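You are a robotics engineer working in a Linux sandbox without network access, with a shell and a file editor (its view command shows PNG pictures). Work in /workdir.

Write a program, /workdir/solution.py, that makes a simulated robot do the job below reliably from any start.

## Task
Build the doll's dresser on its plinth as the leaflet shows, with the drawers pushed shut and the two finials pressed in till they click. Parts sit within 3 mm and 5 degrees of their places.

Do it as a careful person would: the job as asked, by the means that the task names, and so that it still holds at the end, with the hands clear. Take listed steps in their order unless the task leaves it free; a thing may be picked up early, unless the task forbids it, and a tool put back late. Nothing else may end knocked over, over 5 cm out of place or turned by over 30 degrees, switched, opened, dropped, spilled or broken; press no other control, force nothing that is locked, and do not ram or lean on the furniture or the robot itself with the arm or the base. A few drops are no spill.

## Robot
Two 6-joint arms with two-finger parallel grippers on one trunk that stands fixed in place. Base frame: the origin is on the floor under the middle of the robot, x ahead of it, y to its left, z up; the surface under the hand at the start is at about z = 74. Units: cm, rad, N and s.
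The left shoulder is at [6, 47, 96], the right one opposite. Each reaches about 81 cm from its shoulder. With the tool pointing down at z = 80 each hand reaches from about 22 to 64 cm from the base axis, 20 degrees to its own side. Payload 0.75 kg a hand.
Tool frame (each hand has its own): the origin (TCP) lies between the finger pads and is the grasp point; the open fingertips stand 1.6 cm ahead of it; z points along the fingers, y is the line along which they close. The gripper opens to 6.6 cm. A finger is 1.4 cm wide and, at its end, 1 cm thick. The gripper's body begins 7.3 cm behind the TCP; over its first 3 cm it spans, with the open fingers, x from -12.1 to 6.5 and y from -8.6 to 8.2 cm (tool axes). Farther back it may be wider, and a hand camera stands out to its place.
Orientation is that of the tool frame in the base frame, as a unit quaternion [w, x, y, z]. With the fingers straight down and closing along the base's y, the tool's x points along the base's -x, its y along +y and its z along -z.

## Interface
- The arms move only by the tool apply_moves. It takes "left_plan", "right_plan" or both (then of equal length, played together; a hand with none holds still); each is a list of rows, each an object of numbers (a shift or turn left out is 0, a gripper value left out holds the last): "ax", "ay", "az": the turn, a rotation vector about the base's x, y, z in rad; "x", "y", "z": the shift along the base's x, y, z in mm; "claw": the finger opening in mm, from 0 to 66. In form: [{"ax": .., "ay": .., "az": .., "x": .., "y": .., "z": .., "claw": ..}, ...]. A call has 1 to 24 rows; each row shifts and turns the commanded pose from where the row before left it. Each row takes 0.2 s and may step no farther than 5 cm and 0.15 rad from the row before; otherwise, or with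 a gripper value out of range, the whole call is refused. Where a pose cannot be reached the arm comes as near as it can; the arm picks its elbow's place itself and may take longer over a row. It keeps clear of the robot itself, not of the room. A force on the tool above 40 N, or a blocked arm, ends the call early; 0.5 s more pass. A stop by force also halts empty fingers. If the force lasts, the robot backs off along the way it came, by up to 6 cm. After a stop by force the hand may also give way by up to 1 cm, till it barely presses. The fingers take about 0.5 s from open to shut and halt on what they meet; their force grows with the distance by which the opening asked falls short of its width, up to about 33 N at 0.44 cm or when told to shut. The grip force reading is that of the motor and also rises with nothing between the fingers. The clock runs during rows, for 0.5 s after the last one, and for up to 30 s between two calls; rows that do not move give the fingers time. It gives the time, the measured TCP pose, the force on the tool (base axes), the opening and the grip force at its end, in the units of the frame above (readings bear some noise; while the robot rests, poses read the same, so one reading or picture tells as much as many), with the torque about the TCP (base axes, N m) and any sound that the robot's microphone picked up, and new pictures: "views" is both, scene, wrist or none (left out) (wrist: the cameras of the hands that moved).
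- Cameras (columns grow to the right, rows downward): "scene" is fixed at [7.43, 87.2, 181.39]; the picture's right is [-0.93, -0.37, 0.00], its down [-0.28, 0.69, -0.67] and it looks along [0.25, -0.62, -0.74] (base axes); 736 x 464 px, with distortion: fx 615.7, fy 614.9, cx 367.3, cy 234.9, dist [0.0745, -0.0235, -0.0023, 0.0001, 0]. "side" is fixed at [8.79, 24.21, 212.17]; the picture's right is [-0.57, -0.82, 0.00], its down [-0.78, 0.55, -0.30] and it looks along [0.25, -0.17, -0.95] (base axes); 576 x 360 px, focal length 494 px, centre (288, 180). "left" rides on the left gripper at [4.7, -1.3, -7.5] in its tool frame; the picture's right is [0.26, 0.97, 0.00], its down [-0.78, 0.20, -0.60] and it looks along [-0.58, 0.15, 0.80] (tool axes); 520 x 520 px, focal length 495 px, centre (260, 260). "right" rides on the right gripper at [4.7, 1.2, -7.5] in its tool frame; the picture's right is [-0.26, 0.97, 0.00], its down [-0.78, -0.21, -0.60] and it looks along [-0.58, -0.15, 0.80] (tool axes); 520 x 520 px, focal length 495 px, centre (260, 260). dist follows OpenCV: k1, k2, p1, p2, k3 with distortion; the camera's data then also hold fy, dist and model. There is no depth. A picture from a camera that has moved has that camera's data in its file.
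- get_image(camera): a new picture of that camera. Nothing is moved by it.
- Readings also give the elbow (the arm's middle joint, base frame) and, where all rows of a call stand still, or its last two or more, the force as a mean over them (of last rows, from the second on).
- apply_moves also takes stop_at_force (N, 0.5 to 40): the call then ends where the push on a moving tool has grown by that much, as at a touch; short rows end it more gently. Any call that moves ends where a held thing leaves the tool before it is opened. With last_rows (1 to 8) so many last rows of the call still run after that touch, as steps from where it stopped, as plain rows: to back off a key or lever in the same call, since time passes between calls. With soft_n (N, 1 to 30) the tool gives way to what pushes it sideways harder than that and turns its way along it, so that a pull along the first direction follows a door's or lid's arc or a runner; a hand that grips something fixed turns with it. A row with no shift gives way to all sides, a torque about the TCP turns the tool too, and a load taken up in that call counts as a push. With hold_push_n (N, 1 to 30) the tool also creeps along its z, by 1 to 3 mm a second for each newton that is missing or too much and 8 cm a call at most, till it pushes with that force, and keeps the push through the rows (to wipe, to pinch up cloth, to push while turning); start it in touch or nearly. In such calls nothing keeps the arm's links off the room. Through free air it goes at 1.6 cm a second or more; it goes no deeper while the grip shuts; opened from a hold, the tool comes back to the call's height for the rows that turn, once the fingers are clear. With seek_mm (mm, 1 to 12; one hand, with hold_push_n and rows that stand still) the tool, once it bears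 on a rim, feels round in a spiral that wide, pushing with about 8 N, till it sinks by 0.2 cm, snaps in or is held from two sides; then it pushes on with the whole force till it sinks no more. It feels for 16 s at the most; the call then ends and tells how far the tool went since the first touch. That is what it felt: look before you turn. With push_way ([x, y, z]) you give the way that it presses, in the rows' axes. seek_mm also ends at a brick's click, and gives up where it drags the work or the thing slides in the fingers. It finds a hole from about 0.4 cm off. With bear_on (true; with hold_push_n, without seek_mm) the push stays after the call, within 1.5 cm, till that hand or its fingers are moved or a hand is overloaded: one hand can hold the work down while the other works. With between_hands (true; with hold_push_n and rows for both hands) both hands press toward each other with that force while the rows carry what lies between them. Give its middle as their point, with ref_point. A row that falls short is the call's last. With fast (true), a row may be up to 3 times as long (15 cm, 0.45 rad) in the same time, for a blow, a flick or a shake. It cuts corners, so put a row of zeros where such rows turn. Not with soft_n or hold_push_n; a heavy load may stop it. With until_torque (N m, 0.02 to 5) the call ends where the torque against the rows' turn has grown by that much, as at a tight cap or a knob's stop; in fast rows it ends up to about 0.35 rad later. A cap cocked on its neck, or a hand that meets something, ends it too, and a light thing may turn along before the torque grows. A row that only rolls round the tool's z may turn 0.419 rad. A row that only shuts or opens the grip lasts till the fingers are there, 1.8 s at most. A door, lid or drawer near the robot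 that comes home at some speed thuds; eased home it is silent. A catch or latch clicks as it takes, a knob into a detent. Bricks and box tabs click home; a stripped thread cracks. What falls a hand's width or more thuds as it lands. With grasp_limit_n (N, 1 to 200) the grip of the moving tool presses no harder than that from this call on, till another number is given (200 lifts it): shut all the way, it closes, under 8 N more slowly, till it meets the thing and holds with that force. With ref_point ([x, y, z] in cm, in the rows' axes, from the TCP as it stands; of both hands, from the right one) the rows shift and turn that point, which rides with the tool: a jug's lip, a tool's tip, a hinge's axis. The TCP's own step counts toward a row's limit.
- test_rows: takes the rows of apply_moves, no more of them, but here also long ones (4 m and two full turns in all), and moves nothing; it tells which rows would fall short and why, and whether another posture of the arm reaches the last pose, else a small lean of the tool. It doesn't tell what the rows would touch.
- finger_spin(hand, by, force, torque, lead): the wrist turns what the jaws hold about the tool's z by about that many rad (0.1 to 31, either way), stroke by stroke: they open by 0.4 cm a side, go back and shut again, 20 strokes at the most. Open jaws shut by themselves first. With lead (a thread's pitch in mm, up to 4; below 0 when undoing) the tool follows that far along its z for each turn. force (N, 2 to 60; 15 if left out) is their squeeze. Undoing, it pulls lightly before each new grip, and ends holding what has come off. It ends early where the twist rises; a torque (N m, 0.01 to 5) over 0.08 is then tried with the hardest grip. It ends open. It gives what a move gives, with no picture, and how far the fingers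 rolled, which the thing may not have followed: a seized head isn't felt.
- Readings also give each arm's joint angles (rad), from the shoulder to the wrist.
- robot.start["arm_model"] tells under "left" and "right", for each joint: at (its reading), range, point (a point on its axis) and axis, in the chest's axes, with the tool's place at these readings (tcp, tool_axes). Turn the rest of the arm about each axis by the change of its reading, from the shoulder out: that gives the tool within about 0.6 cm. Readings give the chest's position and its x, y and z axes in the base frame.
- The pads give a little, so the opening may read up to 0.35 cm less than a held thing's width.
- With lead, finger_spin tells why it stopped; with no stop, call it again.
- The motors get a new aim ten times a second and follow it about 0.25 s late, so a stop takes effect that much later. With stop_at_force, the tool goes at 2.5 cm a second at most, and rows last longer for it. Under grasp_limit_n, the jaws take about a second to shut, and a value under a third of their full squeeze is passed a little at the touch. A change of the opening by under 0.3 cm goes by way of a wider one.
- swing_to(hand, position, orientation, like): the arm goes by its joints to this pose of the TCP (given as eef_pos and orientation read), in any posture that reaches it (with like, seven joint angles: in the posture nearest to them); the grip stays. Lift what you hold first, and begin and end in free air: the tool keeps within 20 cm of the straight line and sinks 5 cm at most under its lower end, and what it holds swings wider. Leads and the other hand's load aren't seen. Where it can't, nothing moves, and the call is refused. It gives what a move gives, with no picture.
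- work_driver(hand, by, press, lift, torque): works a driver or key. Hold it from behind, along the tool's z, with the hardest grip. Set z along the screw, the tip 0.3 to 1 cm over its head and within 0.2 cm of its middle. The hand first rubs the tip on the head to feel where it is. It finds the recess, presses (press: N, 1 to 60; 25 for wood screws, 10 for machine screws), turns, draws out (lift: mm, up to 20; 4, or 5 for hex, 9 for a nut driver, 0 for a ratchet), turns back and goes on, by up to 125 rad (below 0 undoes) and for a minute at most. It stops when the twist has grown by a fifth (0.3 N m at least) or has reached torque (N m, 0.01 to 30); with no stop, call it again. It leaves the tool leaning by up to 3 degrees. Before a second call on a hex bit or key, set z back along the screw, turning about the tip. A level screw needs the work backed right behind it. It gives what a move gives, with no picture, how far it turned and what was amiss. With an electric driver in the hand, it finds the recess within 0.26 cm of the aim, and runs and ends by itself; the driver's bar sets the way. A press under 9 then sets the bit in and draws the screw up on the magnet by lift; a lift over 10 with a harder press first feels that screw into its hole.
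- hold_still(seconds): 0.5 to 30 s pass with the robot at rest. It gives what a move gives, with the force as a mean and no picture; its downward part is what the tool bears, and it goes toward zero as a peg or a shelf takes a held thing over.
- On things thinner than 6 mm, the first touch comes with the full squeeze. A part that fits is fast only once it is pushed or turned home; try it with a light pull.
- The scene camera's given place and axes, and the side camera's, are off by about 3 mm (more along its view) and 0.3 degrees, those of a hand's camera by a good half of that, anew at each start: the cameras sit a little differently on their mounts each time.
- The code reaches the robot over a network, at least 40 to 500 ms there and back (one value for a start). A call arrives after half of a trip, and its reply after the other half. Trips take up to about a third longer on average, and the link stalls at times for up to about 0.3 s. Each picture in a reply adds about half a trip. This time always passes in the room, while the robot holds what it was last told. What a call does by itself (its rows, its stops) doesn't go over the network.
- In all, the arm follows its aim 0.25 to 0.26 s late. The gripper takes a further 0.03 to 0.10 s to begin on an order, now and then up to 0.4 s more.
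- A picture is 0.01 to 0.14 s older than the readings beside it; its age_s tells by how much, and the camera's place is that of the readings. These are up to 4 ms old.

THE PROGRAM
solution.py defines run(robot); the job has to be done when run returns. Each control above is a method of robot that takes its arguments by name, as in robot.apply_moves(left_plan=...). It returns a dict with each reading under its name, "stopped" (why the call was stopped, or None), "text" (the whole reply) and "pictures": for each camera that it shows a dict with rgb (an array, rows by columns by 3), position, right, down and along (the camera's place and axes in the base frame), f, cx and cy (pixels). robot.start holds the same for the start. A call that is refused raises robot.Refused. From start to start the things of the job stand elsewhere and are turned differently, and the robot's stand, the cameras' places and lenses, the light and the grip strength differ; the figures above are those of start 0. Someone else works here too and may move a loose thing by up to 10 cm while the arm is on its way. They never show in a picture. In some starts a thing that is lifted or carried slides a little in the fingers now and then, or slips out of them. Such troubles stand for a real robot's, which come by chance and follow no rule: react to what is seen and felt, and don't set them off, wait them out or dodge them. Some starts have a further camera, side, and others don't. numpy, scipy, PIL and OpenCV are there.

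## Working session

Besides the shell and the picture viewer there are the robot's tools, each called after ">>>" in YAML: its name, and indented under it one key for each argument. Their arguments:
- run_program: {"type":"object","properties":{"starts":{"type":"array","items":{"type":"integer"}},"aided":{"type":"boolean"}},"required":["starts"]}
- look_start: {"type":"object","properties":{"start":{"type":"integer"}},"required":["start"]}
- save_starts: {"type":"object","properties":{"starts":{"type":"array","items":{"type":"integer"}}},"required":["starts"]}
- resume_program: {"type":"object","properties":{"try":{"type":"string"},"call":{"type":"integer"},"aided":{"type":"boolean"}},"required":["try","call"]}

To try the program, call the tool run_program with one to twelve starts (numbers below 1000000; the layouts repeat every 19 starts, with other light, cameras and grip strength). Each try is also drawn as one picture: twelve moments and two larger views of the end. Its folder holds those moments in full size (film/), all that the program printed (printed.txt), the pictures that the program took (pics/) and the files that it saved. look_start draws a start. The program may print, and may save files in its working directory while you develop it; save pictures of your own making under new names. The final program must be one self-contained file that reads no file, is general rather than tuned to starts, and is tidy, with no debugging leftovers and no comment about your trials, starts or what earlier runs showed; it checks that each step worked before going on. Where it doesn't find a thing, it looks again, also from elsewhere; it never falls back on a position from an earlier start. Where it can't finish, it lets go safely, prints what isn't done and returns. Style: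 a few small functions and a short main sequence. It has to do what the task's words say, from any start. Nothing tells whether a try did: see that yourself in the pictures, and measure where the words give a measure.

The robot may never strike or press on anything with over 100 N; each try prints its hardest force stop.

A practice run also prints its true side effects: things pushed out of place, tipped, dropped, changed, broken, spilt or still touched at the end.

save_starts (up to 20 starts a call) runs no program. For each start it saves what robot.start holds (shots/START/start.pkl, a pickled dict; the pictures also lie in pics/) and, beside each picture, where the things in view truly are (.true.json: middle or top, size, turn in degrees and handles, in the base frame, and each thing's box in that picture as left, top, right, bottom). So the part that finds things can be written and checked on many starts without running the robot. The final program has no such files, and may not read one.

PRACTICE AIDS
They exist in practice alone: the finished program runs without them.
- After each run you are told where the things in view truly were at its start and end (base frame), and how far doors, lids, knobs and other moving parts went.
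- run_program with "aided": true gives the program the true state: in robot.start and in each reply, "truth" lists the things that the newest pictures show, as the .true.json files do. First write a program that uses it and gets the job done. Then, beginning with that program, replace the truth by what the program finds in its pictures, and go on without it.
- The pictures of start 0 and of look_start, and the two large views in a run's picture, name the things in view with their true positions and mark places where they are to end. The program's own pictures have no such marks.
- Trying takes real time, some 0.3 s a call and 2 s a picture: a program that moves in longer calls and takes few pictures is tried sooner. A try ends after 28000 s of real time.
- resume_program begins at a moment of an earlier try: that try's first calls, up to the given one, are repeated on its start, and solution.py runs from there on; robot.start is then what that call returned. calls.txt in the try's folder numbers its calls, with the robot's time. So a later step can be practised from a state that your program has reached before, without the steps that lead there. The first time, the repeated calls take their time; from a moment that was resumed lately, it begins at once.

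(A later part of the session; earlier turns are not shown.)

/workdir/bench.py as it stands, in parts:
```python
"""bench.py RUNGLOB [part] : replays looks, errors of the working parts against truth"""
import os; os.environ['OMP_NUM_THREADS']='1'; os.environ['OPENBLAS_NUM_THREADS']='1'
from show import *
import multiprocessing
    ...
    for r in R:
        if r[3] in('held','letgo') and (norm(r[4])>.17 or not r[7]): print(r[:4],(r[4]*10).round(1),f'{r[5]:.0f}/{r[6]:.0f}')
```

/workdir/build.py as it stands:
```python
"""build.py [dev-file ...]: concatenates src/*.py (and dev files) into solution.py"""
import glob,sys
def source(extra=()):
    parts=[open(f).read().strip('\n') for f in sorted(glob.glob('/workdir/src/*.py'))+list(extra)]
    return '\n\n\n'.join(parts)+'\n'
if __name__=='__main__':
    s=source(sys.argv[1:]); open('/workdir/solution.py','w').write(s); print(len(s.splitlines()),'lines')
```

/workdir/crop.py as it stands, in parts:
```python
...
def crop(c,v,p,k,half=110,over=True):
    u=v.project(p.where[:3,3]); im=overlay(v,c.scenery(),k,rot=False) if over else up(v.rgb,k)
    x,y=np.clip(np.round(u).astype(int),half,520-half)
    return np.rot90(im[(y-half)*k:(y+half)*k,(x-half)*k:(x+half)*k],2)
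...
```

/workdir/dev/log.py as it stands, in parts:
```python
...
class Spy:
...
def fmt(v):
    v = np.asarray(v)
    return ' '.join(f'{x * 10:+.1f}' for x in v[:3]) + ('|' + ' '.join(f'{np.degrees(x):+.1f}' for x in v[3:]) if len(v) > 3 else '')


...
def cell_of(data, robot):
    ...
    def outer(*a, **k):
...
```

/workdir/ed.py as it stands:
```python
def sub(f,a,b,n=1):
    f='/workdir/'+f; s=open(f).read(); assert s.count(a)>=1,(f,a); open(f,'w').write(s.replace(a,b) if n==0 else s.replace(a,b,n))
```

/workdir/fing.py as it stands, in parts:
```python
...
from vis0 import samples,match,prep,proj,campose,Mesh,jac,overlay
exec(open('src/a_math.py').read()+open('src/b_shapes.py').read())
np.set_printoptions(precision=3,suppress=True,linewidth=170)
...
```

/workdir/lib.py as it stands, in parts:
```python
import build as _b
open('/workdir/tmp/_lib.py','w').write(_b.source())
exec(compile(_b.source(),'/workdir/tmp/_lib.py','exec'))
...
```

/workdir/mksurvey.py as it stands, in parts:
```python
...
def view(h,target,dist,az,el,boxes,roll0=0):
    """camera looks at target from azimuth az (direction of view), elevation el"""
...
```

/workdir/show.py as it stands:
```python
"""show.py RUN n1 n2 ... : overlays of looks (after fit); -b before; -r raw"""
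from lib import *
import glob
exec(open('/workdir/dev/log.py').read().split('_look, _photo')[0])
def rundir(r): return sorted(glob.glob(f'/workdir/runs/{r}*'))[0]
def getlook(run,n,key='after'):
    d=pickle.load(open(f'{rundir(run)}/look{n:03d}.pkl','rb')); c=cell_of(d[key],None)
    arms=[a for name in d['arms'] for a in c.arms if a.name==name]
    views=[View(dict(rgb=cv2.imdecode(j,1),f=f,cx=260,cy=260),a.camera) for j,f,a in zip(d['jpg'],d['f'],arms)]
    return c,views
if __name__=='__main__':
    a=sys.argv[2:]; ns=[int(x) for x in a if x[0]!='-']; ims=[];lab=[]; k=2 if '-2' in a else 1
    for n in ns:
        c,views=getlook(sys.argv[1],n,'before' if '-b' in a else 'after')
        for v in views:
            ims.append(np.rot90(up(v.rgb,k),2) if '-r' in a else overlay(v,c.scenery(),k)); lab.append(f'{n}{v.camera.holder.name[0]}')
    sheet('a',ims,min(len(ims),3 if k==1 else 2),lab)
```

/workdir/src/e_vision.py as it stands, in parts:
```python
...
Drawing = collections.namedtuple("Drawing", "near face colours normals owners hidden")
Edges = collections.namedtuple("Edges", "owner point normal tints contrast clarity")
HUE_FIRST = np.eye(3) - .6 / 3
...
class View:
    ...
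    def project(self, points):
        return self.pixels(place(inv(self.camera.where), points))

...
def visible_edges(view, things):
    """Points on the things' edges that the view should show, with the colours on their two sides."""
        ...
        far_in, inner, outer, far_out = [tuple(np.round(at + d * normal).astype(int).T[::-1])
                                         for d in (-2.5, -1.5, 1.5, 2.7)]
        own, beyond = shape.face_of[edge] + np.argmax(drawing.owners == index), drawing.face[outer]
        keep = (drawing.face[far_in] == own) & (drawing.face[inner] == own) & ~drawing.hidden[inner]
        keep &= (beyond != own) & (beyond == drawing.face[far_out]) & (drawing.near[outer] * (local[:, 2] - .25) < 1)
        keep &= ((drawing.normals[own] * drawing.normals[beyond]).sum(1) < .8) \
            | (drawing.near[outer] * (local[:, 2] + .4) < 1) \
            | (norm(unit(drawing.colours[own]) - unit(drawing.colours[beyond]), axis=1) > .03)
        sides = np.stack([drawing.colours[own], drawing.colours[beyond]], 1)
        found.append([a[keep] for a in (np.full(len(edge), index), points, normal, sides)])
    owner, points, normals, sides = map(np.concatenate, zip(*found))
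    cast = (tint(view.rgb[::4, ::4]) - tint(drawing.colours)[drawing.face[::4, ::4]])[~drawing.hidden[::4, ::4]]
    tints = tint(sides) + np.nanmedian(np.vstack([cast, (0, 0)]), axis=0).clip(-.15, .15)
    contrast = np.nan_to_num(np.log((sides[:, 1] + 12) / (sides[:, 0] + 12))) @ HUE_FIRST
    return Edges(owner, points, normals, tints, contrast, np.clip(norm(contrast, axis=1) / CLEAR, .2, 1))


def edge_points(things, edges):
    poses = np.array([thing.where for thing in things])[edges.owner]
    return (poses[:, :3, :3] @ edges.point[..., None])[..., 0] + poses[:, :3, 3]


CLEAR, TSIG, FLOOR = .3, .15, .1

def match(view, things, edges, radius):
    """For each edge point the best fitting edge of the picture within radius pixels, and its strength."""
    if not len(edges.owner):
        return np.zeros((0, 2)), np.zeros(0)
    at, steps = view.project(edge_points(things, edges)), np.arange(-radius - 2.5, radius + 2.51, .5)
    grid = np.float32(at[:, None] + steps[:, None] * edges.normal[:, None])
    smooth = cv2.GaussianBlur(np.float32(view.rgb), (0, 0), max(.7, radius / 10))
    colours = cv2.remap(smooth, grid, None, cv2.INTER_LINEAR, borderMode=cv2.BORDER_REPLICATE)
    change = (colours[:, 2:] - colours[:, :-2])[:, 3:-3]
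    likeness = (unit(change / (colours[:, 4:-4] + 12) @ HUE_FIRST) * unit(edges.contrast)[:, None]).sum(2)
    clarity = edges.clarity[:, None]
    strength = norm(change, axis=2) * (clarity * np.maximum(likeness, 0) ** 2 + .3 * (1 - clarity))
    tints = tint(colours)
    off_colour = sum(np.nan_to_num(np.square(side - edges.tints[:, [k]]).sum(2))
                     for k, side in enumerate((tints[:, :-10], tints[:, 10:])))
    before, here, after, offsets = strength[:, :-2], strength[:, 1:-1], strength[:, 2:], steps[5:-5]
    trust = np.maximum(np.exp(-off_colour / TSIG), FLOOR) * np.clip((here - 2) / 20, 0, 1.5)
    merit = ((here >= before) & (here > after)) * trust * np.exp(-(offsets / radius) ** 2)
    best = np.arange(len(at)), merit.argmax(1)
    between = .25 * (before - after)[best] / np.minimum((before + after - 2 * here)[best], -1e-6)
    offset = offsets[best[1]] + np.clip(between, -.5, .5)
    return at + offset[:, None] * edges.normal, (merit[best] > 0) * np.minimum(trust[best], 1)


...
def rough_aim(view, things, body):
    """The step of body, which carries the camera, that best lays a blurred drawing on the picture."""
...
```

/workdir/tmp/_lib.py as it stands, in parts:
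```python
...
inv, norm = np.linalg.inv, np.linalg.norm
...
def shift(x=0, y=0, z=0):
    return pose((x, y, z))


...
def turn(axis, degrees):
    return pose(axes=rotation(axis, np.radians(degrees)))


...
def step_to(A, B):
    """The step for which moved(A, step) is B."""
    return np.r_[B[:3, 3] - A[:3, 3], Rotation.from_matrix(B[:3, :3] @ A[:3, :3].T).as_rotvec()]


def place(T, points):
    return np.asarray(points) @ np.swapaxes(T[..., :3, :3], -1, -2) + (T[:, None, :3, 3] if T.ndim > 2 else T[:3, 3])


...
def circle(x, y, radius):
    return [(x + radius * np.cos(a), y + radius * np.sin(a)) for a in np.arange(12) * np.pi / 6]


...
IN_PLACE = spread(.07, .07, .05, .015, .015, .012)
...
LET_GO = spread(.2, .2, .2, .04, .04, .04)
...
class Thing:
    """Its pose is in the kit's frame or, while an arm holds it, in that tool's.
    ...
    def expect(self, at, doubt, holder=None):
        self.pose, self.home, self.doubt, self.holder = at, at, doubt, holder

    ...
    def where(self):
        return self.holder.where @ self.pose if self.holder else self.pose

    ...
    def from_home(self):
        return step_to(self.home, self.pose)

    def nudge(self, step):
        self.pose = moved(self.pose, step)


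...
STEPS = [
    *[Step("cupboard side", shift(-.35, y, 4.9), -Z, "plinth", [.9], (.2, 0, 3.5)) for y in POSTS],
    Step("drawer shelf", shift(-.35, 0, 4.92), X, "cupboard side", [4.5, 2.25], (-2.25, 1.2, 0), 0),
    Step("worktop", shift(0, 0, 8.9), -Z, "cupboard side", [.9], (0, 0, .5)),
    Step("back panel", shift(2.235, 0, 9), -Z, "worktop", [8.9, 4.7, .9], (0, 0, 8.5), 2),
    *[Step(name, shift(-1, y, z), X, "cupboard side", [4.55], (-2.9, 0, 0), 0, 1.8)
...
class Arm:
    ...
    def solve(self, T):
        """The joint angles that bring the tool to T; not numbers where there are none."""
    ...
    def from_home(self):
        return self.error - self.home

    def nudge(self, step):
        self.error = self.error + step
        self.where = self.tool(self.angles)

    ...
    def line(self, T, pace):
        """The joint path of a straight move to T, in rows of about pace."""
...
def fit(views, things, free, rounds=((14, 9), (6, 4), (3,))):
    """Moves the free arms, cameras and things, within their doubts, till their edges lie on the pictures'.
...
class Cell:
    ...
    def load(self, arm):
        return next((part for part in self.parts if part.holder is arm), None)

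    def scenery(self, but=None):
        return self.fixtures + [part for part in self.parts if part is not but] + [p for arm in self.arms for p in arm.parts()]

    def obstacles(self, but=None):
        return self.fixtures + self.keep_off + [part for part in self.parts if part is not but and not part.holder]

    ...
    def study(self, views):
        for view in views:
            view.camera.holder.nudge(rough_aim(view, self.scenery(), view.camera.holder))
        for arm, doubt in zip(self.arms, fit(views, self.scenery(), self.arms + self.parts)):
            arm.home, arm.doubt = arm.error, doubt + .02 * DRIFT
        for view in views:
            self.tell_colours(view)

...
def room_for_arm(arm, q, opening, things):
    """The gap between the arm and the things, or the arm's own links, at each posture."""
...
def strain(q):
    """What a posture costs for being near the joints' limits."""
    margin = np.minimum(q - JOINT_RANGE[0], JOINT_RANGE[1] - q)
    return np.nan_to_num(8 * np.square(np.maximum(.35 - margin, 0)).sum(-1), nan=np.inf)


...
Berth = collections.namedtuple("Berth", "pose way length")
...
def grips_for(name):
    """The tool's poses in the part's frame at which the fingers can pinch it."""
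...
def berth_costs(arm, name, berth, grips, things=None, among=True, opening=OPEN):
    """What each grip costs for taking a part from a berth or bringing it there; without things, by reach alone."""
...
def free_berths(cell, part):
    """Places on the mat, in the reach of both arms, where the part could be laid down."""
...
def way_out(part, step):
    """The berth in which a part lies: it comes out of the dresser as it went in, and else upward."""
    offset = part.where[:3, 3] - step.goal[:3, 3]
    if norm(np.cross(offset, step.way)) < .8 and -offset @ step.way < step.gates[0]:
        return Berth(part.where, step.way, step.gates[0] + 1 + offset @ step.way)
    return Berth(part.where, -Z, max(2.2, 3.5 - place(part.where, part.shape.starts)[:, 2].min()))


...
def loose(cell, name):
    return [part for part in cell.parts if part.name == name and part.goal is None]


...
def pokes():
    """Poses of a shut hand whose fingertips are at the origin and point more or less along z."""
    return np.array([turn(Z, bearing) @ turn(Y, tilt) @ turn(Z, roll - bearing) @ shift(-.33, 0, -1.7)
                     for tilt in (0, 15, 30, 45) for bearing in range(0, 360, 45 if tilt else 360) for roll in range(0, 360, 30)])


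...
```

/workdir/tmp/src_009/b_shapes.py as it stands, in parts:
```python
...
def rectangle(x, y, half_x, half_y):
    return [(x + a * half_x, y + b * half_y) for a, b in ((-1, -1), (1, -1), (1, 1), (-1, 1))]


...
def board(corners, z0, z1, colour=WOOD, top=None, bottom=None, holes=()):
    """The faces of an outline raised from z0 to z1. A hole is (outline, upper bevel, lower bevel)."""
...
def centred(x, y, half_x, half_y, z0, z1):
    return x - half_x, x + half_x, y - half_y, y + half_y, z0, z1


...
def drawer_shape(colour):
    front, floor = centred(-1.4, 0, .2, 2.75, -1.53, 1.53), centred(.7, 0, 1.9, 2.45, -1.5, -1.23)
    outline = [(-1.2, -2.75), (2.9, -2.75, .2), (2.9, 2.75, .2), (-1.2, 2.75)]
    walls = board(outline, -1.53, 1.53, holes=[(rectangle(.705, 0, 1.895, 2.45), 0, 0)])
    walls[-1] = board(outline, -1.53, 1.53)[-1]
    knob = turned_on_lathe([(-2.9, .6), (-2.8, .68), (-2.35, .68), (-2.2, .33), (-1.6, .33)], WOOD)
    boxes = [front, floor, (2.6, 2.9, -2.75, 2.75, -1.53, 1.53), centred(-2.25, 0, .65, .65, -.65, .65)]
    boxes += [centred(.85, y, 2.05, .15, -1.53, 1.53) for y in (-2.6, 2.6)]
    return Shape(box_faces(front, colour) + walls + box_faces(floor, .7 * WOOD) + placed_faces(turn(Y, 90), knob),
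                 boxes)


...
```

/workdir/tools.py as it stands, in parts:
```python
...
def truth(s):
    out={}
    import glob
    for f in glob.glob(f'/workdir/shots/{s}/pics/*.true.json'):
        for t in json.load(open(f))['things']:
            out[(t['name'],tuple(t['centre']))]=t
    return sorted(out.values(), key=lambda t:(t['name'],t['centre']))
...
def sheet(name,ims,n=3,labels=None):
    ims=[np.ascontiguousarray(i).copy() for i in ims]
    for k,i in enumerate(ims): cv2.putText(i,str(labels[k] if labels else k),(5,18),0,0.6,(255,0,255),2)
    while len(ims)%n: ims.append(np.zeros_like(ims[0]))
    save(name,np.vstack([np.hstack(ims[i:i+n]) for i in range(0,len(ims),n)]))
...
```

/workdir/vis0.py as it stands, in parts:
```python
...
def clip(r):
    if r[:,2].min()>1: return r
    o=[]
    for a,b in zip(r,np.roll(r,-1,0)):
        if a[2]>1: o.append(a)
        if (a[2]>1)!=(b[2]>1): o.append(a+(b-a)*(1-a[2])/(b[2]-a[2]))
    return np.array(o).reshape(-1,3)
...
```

```bash
cd /workdir; cat > tmp/t13.py <<'E'
import sys; sys.path.insert(0,'/workdir')
from crop import *
import lib
run,n=sys.argv[1],int(sys.argv[2])
c,views=getlook(run,n,'before'); p=([q for q in c.parts if q.holder] or [q for q in c.parts if np.array_equal(q.doubt,LET_GO)])[0]
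def rep(t): print(t,fmt(p.from_home()),p.where[:3,3],[fmt(step_to(T,a.where)) for T,a in zip(T0,c.arms)],round(p.edges_found),round(p.edges_in_view))
T0=[a.where for a in c.arms]; rep('start'); ims=[]
for v in views: v.camera.holder.nudge(rough_aim(v,c.scenery(),v.camera.holder))
rep('rough')
for r in (14,9,6,4,3):
    fit(views,c.scenery(),c.arms+c.parts,((r,),)); rep(r)
for v in views: ims.append(crop(c,v,p,3,130))
sheet('a',ims,2)
E
python3 tmp/t13.py 009_start7 9; python3 tmp/t13.py 009_start1 12
```

```text
start +0.0 +0.0 +0.0|+0.0 +0.0 +0.0 [-0.32  0.01  7.03] ['+0.0 +0.0 +0.0|+0.0 +0.0 +0.0', '+0.0 +0.0 +0.0|+0.0 +0.0 +0.0'] 270 332
rough +0.0 +0.0 +0.0|+0.0 +0.0 +0.0 [-0.32  0.01  7.03] ['+0.0 +0.0 +0.0|+0.0 +0.0 +0.0', '+0.7 +2.7 +3.2|+0.7 -0.4 +0.5'] 270 332
14 -3.2 -0.1 +1.7|-0.4 -0.4 -0.5 [-0.46 -0.04  6.73] ['-0.0 -0.6 +0.4|-0.1 +0.1 -0.0', '+1.0 +2.5 +3.1|+0.7 -0.2 +0.4'] 92 209
9 -4.5 +0.1 +3.5|-0.4 -0.7 -0.4 [-0.45 -0.08  6.5 ] ['-0.0 -0.8 +0.2|-0.1 +0.1 +0.1', '+0.8 +2.5 +3.4|+0.7 -0.1 +0.4'] 98 159
6 -5.2 +0.2 +4.4|-0.2 -1.0 -0.5 [-0.46 -0.11  6.4 ] ['-0.1 -1.0 +0.4|-0.0 +0.1 +0.1', '+0.8 +2.4 +3.5|+0.7 -0.1 +0.4'] 104 162
4 -5.3 +0.2 +4.5|-0.1 -1.1 -0.5 [-0.45 -0.11  6.37] ['-0.0 -0.9 +0.3|-0.1 +0.1 +0.1', '+0.8 +2.4 +3.5|+0.7 -0.1 +0.4'] 108 156
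3 -5.2 +0.2 +4.6|-0.1 -1.0 -0.5 [-0.44 -0.1   6.36] ['-0.0 -1.0 +0.2|-0.0 +0.1 +0.1', '+0.9 +2.4 +3.5|+0.7 -0.1 +0.4'] 105 155
start +0.0 +0.0 +0.0|+0.0 +0.0 +0.0 [-0.42  0.07  4.97] ['+0.0 +0.0 +0.0|+0.0 +0.0 +0.0', '+0.0 +0.0 +0.0|+0.0 +0.0 +0.0'] 223 425
rough +0.0 +0.0 +0.0|+0.0 +0.0 +0.0 [-0.42  0.07  4.97] ['-0.7 -0.2 +0.0|-0.0 +0.2 +0.0', '+0.0 +0.0 +0.0|+0.0 +0.0 +0.0'] 223 425
14 +0.2 +0.4 +0.6|-0.8 +1.1 +0.1 [-0.4   0.1   5.03] ['-0.1 -0.2 +0.6|-0.1 +0.1 +0.0', '+0.2 -0.3 -0.4|-0.0 +0.0 -0.1'] 80 290
9 +0.3 +0.4 +1.0|-0.8 +1.1 +0.1 [-0.39  0.11  5.07] ['-0.1 -0.2 +0.5|-0.2 +0.1 +0.1', '+0.2 -0.2 -0.5|-0.0 +0.0 -0.1'] 99 280
6 +0.5 +0.4 +1.2|-0.5 +0.6 +0.1 [-0.37  0.11  5.09] ['-0.1 -0.1 +0.6|-0.2 +0.1 +0.1', '+0.3 -0.2 -0.5|-0.0 +0.0 -0.0'] 104 295
4 +0.7 +0.5 +1.4|-0.1 +0.2 -0.3 [-0.35  0.12  5.11] ['-0.2 -0.0 +0.6|-0.2 +0.1 +0.1', '+0.2 -0.2 -0.4|-0.0 +0.1 -0.1'] 111 285
3 +0.8 +0.5 +1.5|+0.0 +0.2 -0.6 [-0.34  0.11  5.12] ['-0.2 -0.0 +0.6|-0.2 +0.1 +0.1', '+0.2 -0.2 -0.4|-0.0 +0.0 -0.1'] 140 289
```

View /workdir/tmp/a.png

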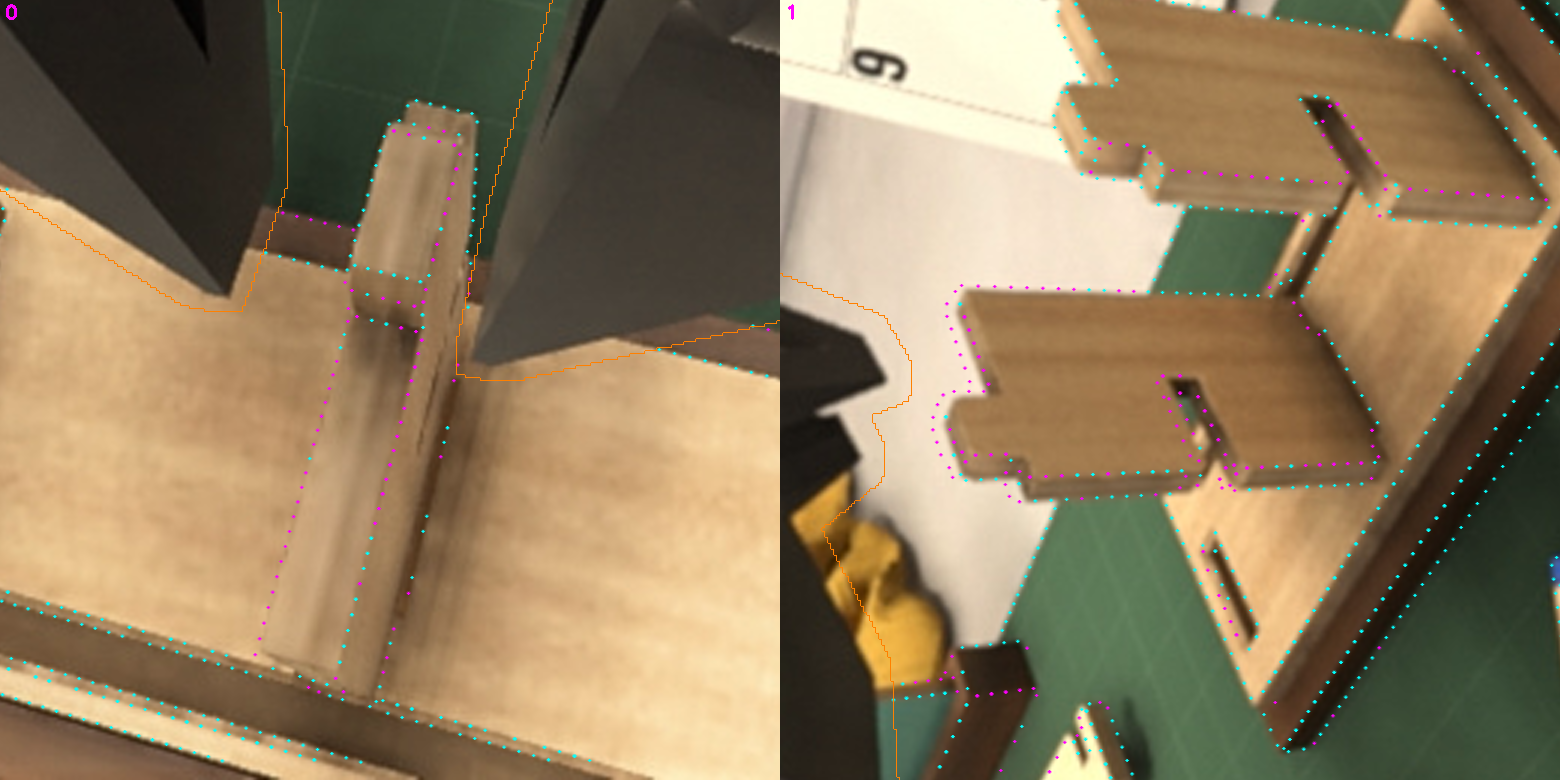

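```bash
cd /workdir; cat > tmp/t14.py <<'E'
import sys; sys.path.insert(0,'/workdir')
from crop import *
run,n=sys.argv[1],int(sys.argv[2])
c,views=getlook(run,n,'before'); p=([q for q in c.parts if q.holder] or [q for q in c.parts if np.array_equal(q.doubt,LET_GO)])[0]
if len(sys.argv)>3: p.expect(shift(*eval(sys.argv[3])),IN_PLACE)
fit(views,c.scenery(),c.arms); ims=[]
for v in views:
    th=c.scenery(); e=visible_edges(v,th); t,w=match(v,th,e,9); at=v.project(edge_points(th,e)); k=4
    im=up(v.rgb,k)
    for a,b,ww,cl in zip(at,t,w,e.clarity):
        P=lambda u:tuple(np.round((u+.5)*k-.5).astype(int).tolist())
        if ww>0: cv2.line(im,P(a),P(b),(255,int(255*ww),0),1+int(ww>.5))
        cv2.circle(im,P(a),2,(0,255,255) if cl>.6 else (0,0,255),-1)
    x,y=np.clip(np.round(v.project(p.where[:3,3])).astype(int),110,410); ims.append(np.rot90(im[(y-110)*k:(y+110)*k,(x-110)*k:(x+110)*k],2))
sheet('a',ims,2)
E
python3 tmp/t14.py 009_start1 12 -.35,0,4.9
```

```text
(no output)
```

View /workdir/tmp/a.png

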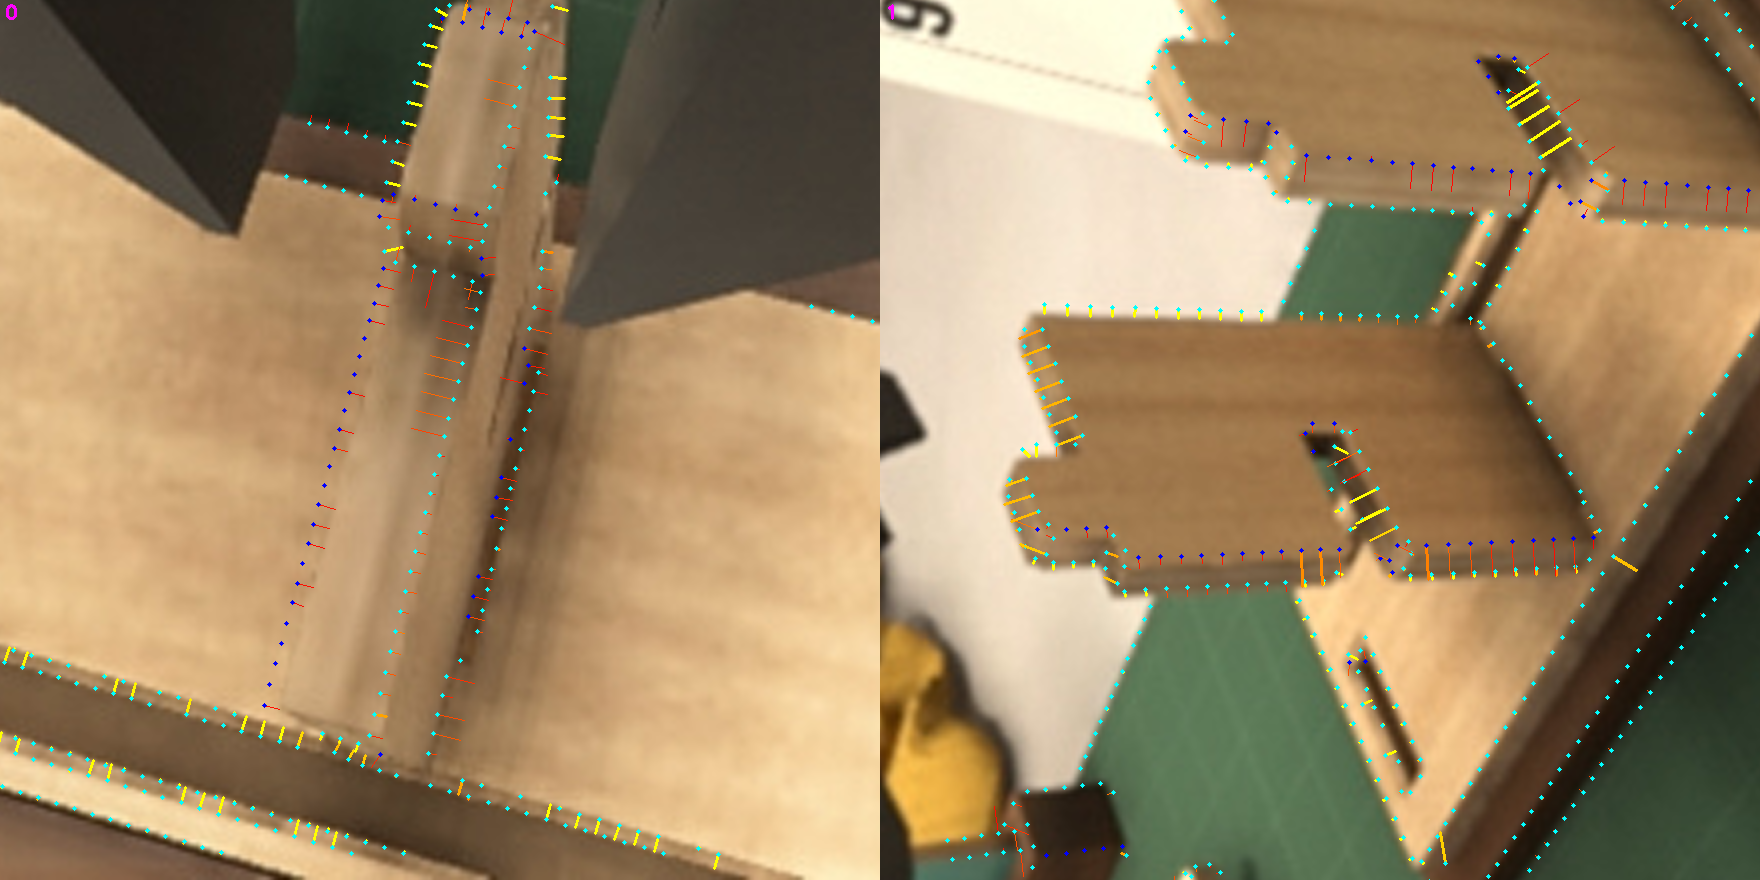

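```bash
cd /workdir; python3 - <<'E'
from ed import sub
f='src/e_vision.py'
sub(f,'''        sides = np.stack([drawing.colours[own], drawing.colours[beyond]], 1)
        found.append([a[keep] for a in (np.full(len(edge), index), points, normal, sides)])
    owner, points, normals, sides = map(np.concatenate, zip(*found))
''','''        found.append([a[keep] for a in (np.full(len(edge), index), points, at, normal, np.c_[own, beyond])])
    owner, points, at, normals, faces = map(np.concatenate, zip(*found))
    across = at[:, None, None] + np.multiply.outer((-1, 1), np.arange(3, 20))[..., None] * normals[:, None, None]
    across = np.clip(np.round(across).astype(int), 0, view.size - 1)
    widths = 3 + np.cumprod(drawing.face[across[..., 1], across[..., 0]] == faces[..., None], 2).sum(2).min(1)
    sides = drawing.colours[faces]
''')
sub(f,'''    return Edges(owner, points, normals, tints, contrast, np.clip(norm(contrast, axis=1) / CLEAR, .2, 1))''',
'''    hued = norm(tints[:, 0] - tints[:, 1], axis=1) > .2
    clarity = np.clip(norm(contrast, axis=1) / CLEAR, .2, 1)
    return Edges(owner, points, normals, tints, contrast, np.where(hued, 1, WOODY * clarity), np.where(hued, np.inf, widths))''')
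sub(f,'tints contrast clarity"','tints contrast clarity width"')
sub(f,'CLEAR, TSIG, FLOOR = .3, .15, .1','import os\nCLEAR, TSIG, FLOOR, WOODY, WID = eval(os.environ.get("P", ".3, .1, .1, .6, 1"))')
sub(f,'(merit[best] > 0) * np.minimum(trust[best], 1)','(merit[best] > 0) * (edges.width >= WID * radius) * np.minimum(trust[best], 1)')
E
for P in ".3,.1,.1,.6,1" ".3,.06,.05,.6,1" ".3,.06,.05,.4,1.3"; do echo $P; P=$P python3 bench.py 009 | grep -v "^holder"; done
```

```text
.3,.1,.1,.6,1
92 looks 0.44 s each
held   cupboard side   44 mean [-0.09  0.13 -0.13] sd [0.3  0.4  0.78] max [0.68 1.16 4.33] ratio [0.5  0.64 0.83] missed 0
held   drawer shelf     1 mean [-0.8   0.08 -0.67] sd [0. 0. 0.] max [0.8  0.08 0.67] ratio [0.85 0.85 0.85] missed 0
letgo  cupboard side   15 mean [ 0.14  0.37 -0.11] sd [0.24 0.32 0.19] max [0.59 0.85 0.42] ratio [0.65 0.71 0.84] missed 0
mat    blue drawer     24 mean [0.07 0.14 0.28] sd [0.32 0.4  0.09] max [0.79 0.73 0.43] ratio [0.66 0.76 0.87] missed 0
mat    drawer shelf     1 mean [ 0.   -0.08  0.09] sd [0. 0. 0.] max [0.   0.08 0.09] ratio [0.96 0.96 0.96] missed 0
mat    red drawer      71 mean [0.13 0.46 0.25] sd [0.64 0.9  0.09] max [1.97 3.03 0.51] ratio [0.23 0.59 0.79] missed 1
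placed cupboard side   45 mean [0.27 0.13 0.03] sd [0.23 0.32 0.07] max [0.69 0.68 0.16] ratio [0.71 0.8  0.88] missed 0
('009_start7', 9, 'cupboard side', 'held') [-0.4  0.1  4.3] 70/133
.3,.06,.05,.6,1
92 looks 0.46 s each
held   cupboard side   44 mean [-0.02  0.14 -0.09] sd [0.29 0.38 1.  ] max [0.75 1.13 6.02] ratio [0.44 0.62 0.83] missed 0
held   drawer shelf     1 mean [-0.76  0.15 -0.53] sd [0. 0. 0.] max [0.76 0.15 0.53] ratio [0.85 0.85 0.85] missed 0
letgo  cupboard side   15 mean [ 0.19  0.36 -0.14] sd [0.22 0.3  0.16] max [0.59 0.83 0.43] ratio [0.65 0.69 0.84] missed 0
mat    blue drawer     24 mean [0.09 0.15 0.28] sd [0.35 0.4  0.08] max [0.89 0.74 0.41] ratio [0.66 0.75 0.83] missed 0
mat    drawer shelf     1 mean [-0.   -0.17  0.07] sd [0. 0. 0.] max [0.   0.17 0.07] ratio [0.91 0.91 0.91] missed 0
mat    red drawer      73 mean [0.15 0.29 0.25] sd [0.63 0.88 0.08] max [1.99 2.49 0.5 ] ratio [0.15 0.38 0.74] missed 2
placed cupboard side   45 mean [0.33 0.12 0.03] sd [0.2  0.33 0.08] max [0.68 0.7  0.16] ratio [0.71 0.76 0.86] missed 0
('009_start7', 9, 'cupboard side', 'held') [-0.4  0.2  6. ] 57/130
.3,.06,.05,.4,1.3
92 looks 0.49 s each
held   cupboard side   44 mean [-0.02  0.14 -0.07] sd [0.3  0.39 1.11] max [0.74 1.11 6.75] ratio [0.39 0.66 0.83] missed 0
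held   drawer shelf     1 mean [-0.77  0.13 -0.55] sd [0. 0. 0.] max [0.77 0.13 0.55] ratio [0.84 0.84 0.84] missed 0
letgo  cupboard side   15 mean [ 0.19  0.36 -0.15] sd [0.23 0.29 0.17] max [0.58 0.8  0.42] ratio [0.72 0.75 0.83] missed 0
mat    blue drawer     24 mean [0.12 0.13 0.27] sd [0.35 0.4  0.07] max [0.92 0.74 0.42] ratio [0.65 0.71 0.81] missed 0
mat    drawer shelf     1 mean [ 0.01 -0.14  0.07] sd [0. 0. 0.] max [0.01 0.14 0.07] ratio [0.92 0.92 0.92] missed 0
mat    red drawer      72 mean [0.19 0.39 0.25] sd [0.65 0.87 0.08] max [2.   2.97 0.45] ratio [0.15 0.34 0.7 ] missed 2
placed cupboard side   45 mean [0.33 0.12 0.02] sd [0.2  0.32 0.08] max [0.7  0.69 0.18] ratio [0.6  0.78 0.87] missed 0
('009_start7', 9, 'cupboard side', 'held') [-0.4  0.2  6.8] 45/114
```

```bash
cd /workdir; python3 - <<'E'
from ed import sub
f='src/e_vision.py'
sub(f,'''    off_colour = sum(np.nan_to_num(np.square(side - edges.tints[:, [k]]).sum(2))
''','''    leeway = TSIG + SAT * np.square(edges.tints).sum(2)
    off_colour = sum(np.nan_to_num(np.square(side - edges.tints[:, [k]]).sum(2) / leeway[:, [k]])
''')
sub(f,'np.exp(-off_colour / TSIG)','np.exp(-off_colour)')
sub(f,'WID = eval(os.environ.get("P", ".3, .1, .1, .6, 1"))','WID, SAT = eval(os.environ.get("P", ".3, .07, .1, .6, 1, .2"))')
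sub('bench.py',"if r[3] in('held','letgo') and (norm(r[4])>.17 or not r[7])","if r[3] in('held','letgo','mat') and (norm(r[4])>.17 or r[5]<.5*r[6])")
E
python3 bench.py 009
```

```text
92 looks 0.43 s each
held   cupboard side   44 mean [-0.11  0.13 -0.15] sd [0.3  0.41 0.74] max [0.7  1.17 3.96] ratio [0.52 0.62 0.83] missed 0
held   drawer shelf     1 mean [-0.78  0.12 -0.6 ] sd [0. 0. 0.] max [0.78 0.12 0.6 ] ratio [0.85 0.85 0.85] missed 0
holder back panel      47 mean [ 0.07 -0.01 -0.  ] sd [0.13 0.12 0.01] max [0.48 0.32 0.04] ratio [0.72 0.75 0.86] missed 0
holder cornice         53 mean [ 0.21 -0.12  0.04] sd [0.28 0.23 0.03] max [0.8  0.56 0.1 ] ratio [0.86 0.88 0.97] missed 0
holder cupboard side   46 mean [-0.44  0.   -0.  ] sd [0.38 0.13 0.02] max [1.12 0.26 0.04] ratio [0.55 0.8  0.89] missed 0
holder drawer shelf    47 mean [ 0.3   0.12 -0.01] sd [0.52 0.17 0.03] max [1.05 0.46 0.1 ] ratio [0.86 0.89 0.96] missed 0
holder finial           1 mean [-0.    0.35 -0.02] sd [0. 0. 0.] max [0.   0.35 0.02] ratio [0.73 0.73 0.73] missed 0
holder plate shelf     64 mean [ 0.14 -0.09  0.02] sd [0.18 0.19 0.02] max [0.54 0.7  0.09] ratio [0.73 0.91 0.94] missed 0
holder rack side       15 mean [-0.18 -0.05  0.  ] sd [0.13 0.19 0.01] max [0.34 0.48 0.02] ratio [0.55 0.59 0.85] missed 0
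holder worktop         48 mean [0.02 0.24 0.02] sd [0.2  0.2  0.03] max [0.37 0.71 0.07] ratio [0.83 0.84 0.94] missed 0
letgo  cupboard side   15 mean [ 0.13  0.37 -0.12] sd [0.25 0.34 0.19] max [0.63 0.86 0.44] ratio [0.66 0.7  0.83] missed 0
mat    blue drawer     24 mean [0.06 0.14 0.28] sd [0.31 0.41 0.1 ] max [0.76 0.73 0.43] ratio [0.71 0.77 0.87] missed 0
mat    drawer shelf     1 mean [ 0.01 -0.12  0.1 ] sd [0. 0. 0.] max [0.01 0.12 0.1 ] ratio [0.96 0.96 0.96] missed 0
mat    red drawer      75 mean [0.12 0.53 0.26] sd [0.64 0.98 0.09] max [1.77 2.82 0.54] ratio [0.24 0.58 0.85] missed 2
placed cupboard side   45 mean [0.25 0.13 0.04] sd [0.24 0.32 0.07] max [0.69 0.69 0.18] ratio [0.72 0.79 0.88] missed 0
('009_start0', 11, 'red drawer', 'mat') [1.1 2.8 0.3] 19/22
('009_start0', 14, 'red drawer', 'mat') [0.9 2.8 0.3] 18/21
('009_start0', 16, 'red drawer', 'mat') [1.2 2.8 0.3] 23/34
('009_start0', 17, 'red drawer', 'mat') [1.1 2.7 0.3] 30/40
('009_start0', 18, 'red drawer', 'mat') [1.  2.5 0.3] 27/37
('009_start0', 19, 'red drawer', 'mat') [0.9 2.7 0.3] 25/40
('009_start1', 9, 'red drawer', 'mat') [-0.8  1.5  0.2] 29/53
('009_start1', 12, 'red drawer', 'mat') [-0.3  2.4  0.3] 32/54
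('009_start1', 13, 'red drawer', 'mat') [-0.   2.5  0.3] 31/54
('009_start2', 4, 'red drawer', 'mat') [1.8 0.3 0.4] 13/54
('009_start2', 17, 'cupboard side', 'held') [-0.3  0.4 -1.7] 90/136
('009_start2', 19, 'red drawer', 'mat') [0.4 2.2 0.2] 43/49
('009_start3', 5, 'red drawer', 'mat') [-0.6 -0.4  0.2] 45/93
('009_start3', 7, 'red drawer', 'mat') [-0.5 -1.6  0.2] 35/104
('009_start7', 3, 'red drawer', 'mat') [-1.3 -0.9  0.3] 12/25
('009_start7', 9, 'cupboard side', 'held') [-0.4  0.1  4. ] 75/132
```

```bash
cd /workdir; cat > tmp/t15.py <<'E'
import sys; sys.path.insert(0,'/workdir')
from crop import *
ims=[]
for a in sys.argv[2:]:
    run,n=a.split(':'); c,views=getlook(run,int(n),'before'); c.study(views)
    p=max([q for q in c.parts if q.name==sys.argv[1]],key=lambda q:q.edges_in_view-q.edges_found)
    v=min(views,key=lambda v:norm(v.project(p.where[:3,3])-260))
    ims.append(crop(c,v,p,3,90))
sheet('a',ims,3)
E
python3 tmp/t15.py "red drawer" 009_start2:4 009_start3:7 009_start1:12
```

```text
(no output)
```

View /workdir/tmp/a.png

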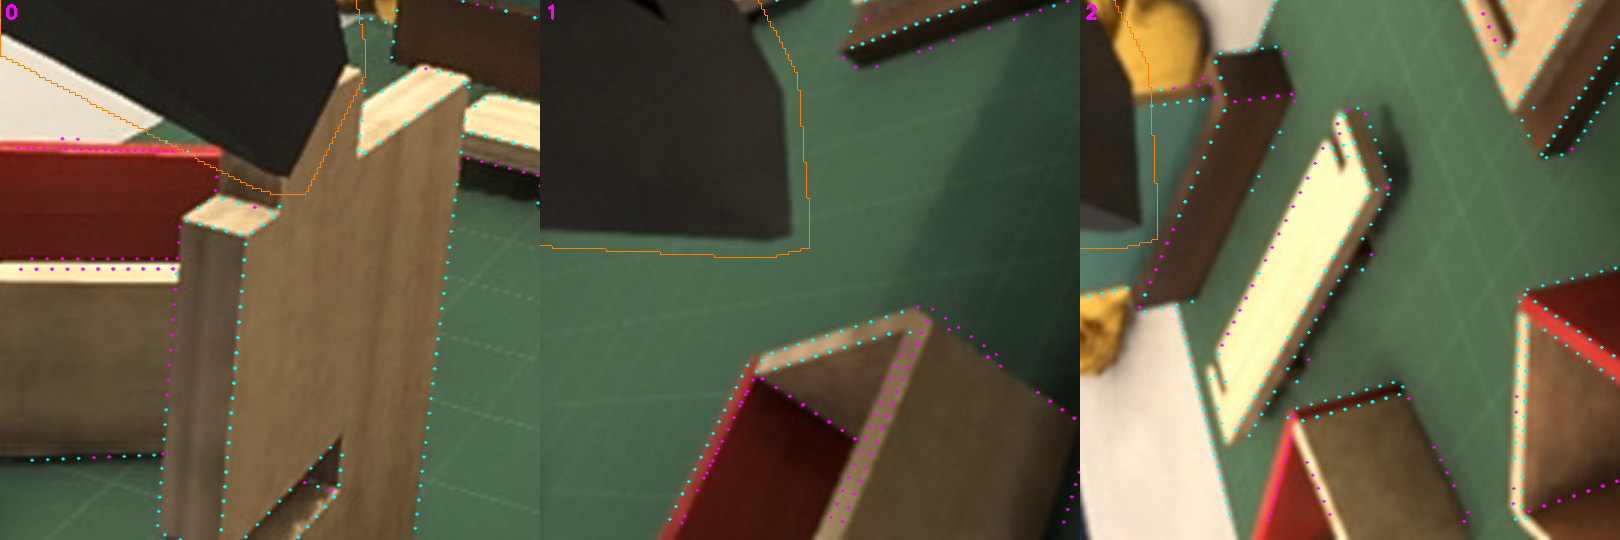

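```bash
cd /workdir; cat tmp/D.json | tr -d ' \n' | cut -c1-2500; echo; python3 - <<'E'
from tools import *
seen=set()
for t in truth(0):
    if t['name'] not in seen: seen.add(t['name']); print({k:v for k,v in t.items() if k!='box'})
E
```

```text
{"mx0":-21,"mx1":9,"my0":-34,"my1":34,"mh":1.8,"tx":3.725996829461876,"ty":7.918585825040576,"th":0.7675216429170125,"ph":0.7,"pz":0.7,"sy":6.196801720402528,"slot_w":0.322050565450788,"cham":0.11,"foot_x":-0.4988936988271395,"foot_l":1.323905787855846,"gr_x":2.2378381782129346,"gr_w":0.28166074235126853,"gr_l":5.541415787567986,"s_t0":-1.7550015518613005,"s_t1":-0.3466834977552577,"s_top":3.506141734393759,"s_bot":-3.5,"s_f0":-1.45,"s_f1":1.15,"s_n0":-0.3338824762716723,"s_n1":0.3829890703198054,"s_nx":-0.002936935951540378,"r_t":0.5088559690405542,"r_top":4.010229099161351,"r_bot":-4,"r_f":0.7,"r_n0":-1.2466516434418777,"r_n1":1.5427217194780953,"r_nw":0.3390500680209765,"r_nx":0.006095401711975656,"ds_nx":-0.05888450752755218,"ds_nw":0.32646353378470055,"ps_nx":-0.030683304081122475,"w_x":-1.3852714686799585,"w_l":0.7077234959724403,"w_rx":0.8075376542084517,"w_rl":0.7224792553467999,"w_w":0.3096436927069469,"w_gx":2.2312575711439506,"c_x":-0.013301729865187384,"c_l":0.5084028555136388,"c_hx":-0.008336683225141793,"c_hy":3.994817909516999,"c_hr":0.32034472658290114,"hx":1.9557302284970055,"hy":0.9516363100549251,"hh":1.0878609110815438,"h_x":-16.521863882887942,"rhx":1.3486736651912077,"bhx":0.8675635197546133,"bhy":6.130816480806711,"bhh":2.1703110812241113,"ris_y":3.1945736522467754,"ris_w":0.39130967428827,"ris_in":0.013994704515494935,"fh":0.9976108487488041,"fx2":4.431868484768674,"d_f0":-1.5956626500090938,"d_f1":-1.2128053423589953,"d_w":2.7428237503450514,"d_h":1.5135479947982453,"d_t":0.30360843695909084,"d_kz":-0.0705060383247217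,"d_kr":0.6722700514409622,"d_kx":-2.286927980335213,"d_sr":0.42690464684822993,"d_ch":0.21550047829193528,"px":2.9084746024970656,"py":7.104289116274555,"s_x":-16.368040140030505,"r_x":-16.625664835592865,"lay_y":-18.201222284982904}

{'name': 'back panel', 'centre': [60.8, 33.0, 85.0], 'size': [11.0, 0.5, 17.0], 'yaw': -90.0, 'tilt': 0, 'foot_top_z': [76.5, 93.4]}
{'name': 'blue doll drawer', 'centre': [36.5, -23.3, 78.0], 'size': [5.5, 5.8, 3.1], 'yaw': -90.0, 'tilt': 0, 'foot_top_z': [76.5, 79.6]}
{'name': 'cornice', 'centre': [43.0, -10.7, 77.8], 'size': [14.6, 3.7, 1.0], 'yaw': -90.0, 'tilt': 0, 'foot_top_z': [77.3, 78.3]}
{'name': 'cupboard side', 'centre': [37.7, 20.0, 81.1], 'size': [0.6, 4.5, 8.8], 'yaw': -90.0, 'tilt': 0, 'foot_top_z': [76.7, 85.5]}
{'name': 'drawer shelf', 'centre': [50.5, -10.7, 77.6], 'size': [14.2, 4.5, 0.6], 'yaw': -90.0, 'tilt': 0, 'foot_top_z': [77.3, 77.9]}
{'name': 'dresser worktop', 'centre': [59.2, -10.7, 77.8], 'size': [14.6, 5.8, 1.0], 'yaw': -90.0, 'tilt': 0, 'foot_top_z': [77.3, 78.3]}
{'name': 'finial', 'centre': [54.5, -23.3, 78.3], 'size': [1.4, 1.4, 3.2], 'yaw': -90.0, 'tilt': 0, 'foot_top_z': [76.7, 79.9]}
{'name': 'plate shelf', 'centre': [36.5, -10.7, 77.6], 'size': [14.2, 2.4, 0.6], 'yaw': -90.0, 'tilt': 0, 'foot_top_z': [77.3, 77.9]}
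{'name': 'rack side', 'centre': [37.4, 34.5, 81.6], 'size': [0.6, 2.4, 9.8], 'yaw': -90.0, 'tilt': 0, 'foot_top_z': [76.7, 86.5]}
{'name': 'red doll drawer', 'centre': [44.5, 11.7, 78.0], 'size': [5.5, 5.8, 3.1], 'yaw': -108.0, 'tilt': 0, 'foot_top_z': [76.5, 79.6]}
```

```bash
cd /workdir; python3 - <<'E'
from ed import sub
f='src/e_vision.py'
sub(f,'import os\nCLEAR, TSIG, FLOOR, WOODY, WID, SAT = eval(os.environ.get("P", ".3, .07, .1, .6, 1, .2"))\n\n\n','')
sub(f,'TSIG + SAT * ','.07 + .2 * '); sub(f,'FLOOR','.1'); sub(f,'WID * radius','radius')
sub(f,'''    clarity = np.clip(norm(contrast, axis=1) / CLEAR, .2, 1)
    return Edges(owner, points, normals, tints, contrast, np.where(hued, 1, WOODY * clarity), np.where(hued, np.inf, widths))''',
'''    clarity = np.where(hued, 1, np.clip(2 * norm(contrast, axis=1), .12, .6))
    return Edges(owner, points, normals, tints, contrast, clarity, np.where(hued, np.inf, widths))''')
sub('src/b_shapes.py','''    outline = [(-1.2, -2.75), (2.9, -2.75, .2), (2.9, 2.75, .2), (-1.2, 2.75)]
    walls = board(outline, -1.53, 1.53, holes=[(rectangle(.705, 0, 1.895, 2.45), 0, 0)])
    walls[-1] = board(outline, -1.53, 1.53)[-1]
''','''    outline = [(-1.2, -2.75), (2.9, -2.75, .2), (2.9, 2.75, .2), (-1.2, 2.75)]
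    walls = board(outline + [(-1.2, 2.45), (2.6, 2.45), (2.6, -2.45), (-1.2, -2.45)], -1.53, 1.53)
''')
sub('src/b_shapes.py','centred(.7, 0, 1.9, 2.45, -1.5, -1.23)','centred(.7, 0, 1.9, 2.45, -1.53, -1.23)')
E
python3 bench.py 009 | grep -v "^holder"; cat > tmp/t16.py <<'E'
import sys; sys.path.insert(0,'/workdir')
from show import *
def getstate(run,i): return cell_of(pickle.load(open(f'{rundir(run)}/state{i:02d}.pkl','rb'))['state'],None)
c=getstate('009_start7',3); step=STEPS[3]; p=loose(c,step.name)[0]
g=grips_for(p.name); things=c.obstacles(but=p)
goal=Berth(step.goal,step.way,5.7)
for arm in c.arms:
    for nm,b,k in (('pick',way_out(p,step),{}),('goal',goal,dict(opening=0))):
        a=berth_costs(arm,p.name,b,g,None,**k); t=berth_costs(arm,p.name,b,g,things,**k)
        print(arm.name,nm,np.isfinite(a).sum(),np.isfinite(t).sum(),t.min())
print(len(free_berths(c,p)))
c,v=getlook('009_start1',12); part=[q for q in c.parts if np.array_equal(q.doubt,LET_GO)][0]; step=STEPS[1]
facing = turn(Y, 180) @ pokes()
def tool(part_at, before): return shift(*place(part_at, step.spot) - before * step.way) @ facing
for arm in c.arms:
    start, end = arm.solve(tool(part.where, 1.5)), arm.solve(tool(step.goal, .5)); f=np.isfinite(strain(start)+strain(end))
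    print(f.sum(), room_for_arm(arm,start[f],.6,c.obstacles()).max(), room_for_arm(arm,end[f],.6,c.obstacles(but=part)+[Thing(part.name,step.goal)]).max())
E
python3 tmp/t16.py
```

```text
92 looks 0.44 s each
held   cupboard side   44 mean [-0.11  0.13 -0.15] sd [0.3  0.41 0.77] max [0.67 1.14 4.15] ratio [0.52 0.62 0.82] missed 0
held   drawer shelf     1 mean [-0.78  0.12 -0.6 ] sd [0. 0. 0.] max [0.78 0.12 0.6 ] ratio [0.85 0.85 0.85] missed 0
letgo  cupboard side   15 mean [ 0.13  0.37 -0.12] sd [0.26 0.34 0.19] max [0.63 0.86 0.44] ratio [0.66 0.7  0.84] missed 0
mat    blue drawer     24 mean [0.06 0.13 0.28] sd [0.31 0.41 0.1 ] max [0.77 0.71 0.43] ratio [0.72 0.81 0.87] missed 0
mat    drawer shelf     1 mean [ 0.01 -0.12  0.1 ] sd [0. 0. 0.] max [0.01 0.12 0.1 ] ratio [0.96 0.96 0.96] missed 0
mat    red drawer      75 mean [0.09 0.48 0.26] sd [0.59 0.97 0.09] max [1.5  2.9  0.59] ratio [0.38 0.7  0.83] missed 0
placed cupboard side   45 mean [0.25 0.13 0.04] sd [0.24 0.32 0.07] max [0.69 0.68 0.16] ratio [0.72 0.8  0.89] missed 0
('009_start0', 11, 'red drawer', 'mat') [1.1 2.6 0.3] 21/23
('009_start0', 14, 'red drawer', 'mat') [0.8 2.6 0.3] 21/25
('009_start0', 16, 'red drawer', 'mat') [1.2 2.9 0.3] 23/34
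('009_start0', 17, 'red drawer', 'mat') [1.1 2.7 0.3] 30/40
('009_start0', 18, 'red drawer', 'mat') [1.  2.4 0.3] 27/41
('009_start0', 19, 'red drawer', 'mat') [0.8 2.7 0.3] 27/40
('009_start1', 9, 'red drawer', 'mat') [-0.4  2.3  0.3] 43/53
('009_start1', 10, 'red drawer', 'mat') [-0.6  1.7  0.2] 44/55
('009_start1', 13, 'red drawer', 'mat') [-0.7  2.3  0.3] 43/51
('009_start2', 17, 'cupboard side', 'held') [-0.3  0.4 -1.7] 89/136
('009_start2', 19, 'red drawer', 'mat') [0.3 2.2 0.3] 41/58
('009_start7', 3, 'red drawer', 'mat') [0.3 0.  0.3] 8/21
('009_start7', 9, 'cupboard side', 'held') [-0.5  0.1  4.2] 73/133
left pick 0 0 inf
left goal 200 3 1.2657701855093548
right pick 370 205 0.012081040419323827
right goal 105 0 inf
0
147 0.7332003274364501 0.09988419935841564
33 0.45401018060298165 0.06000001430511481
```

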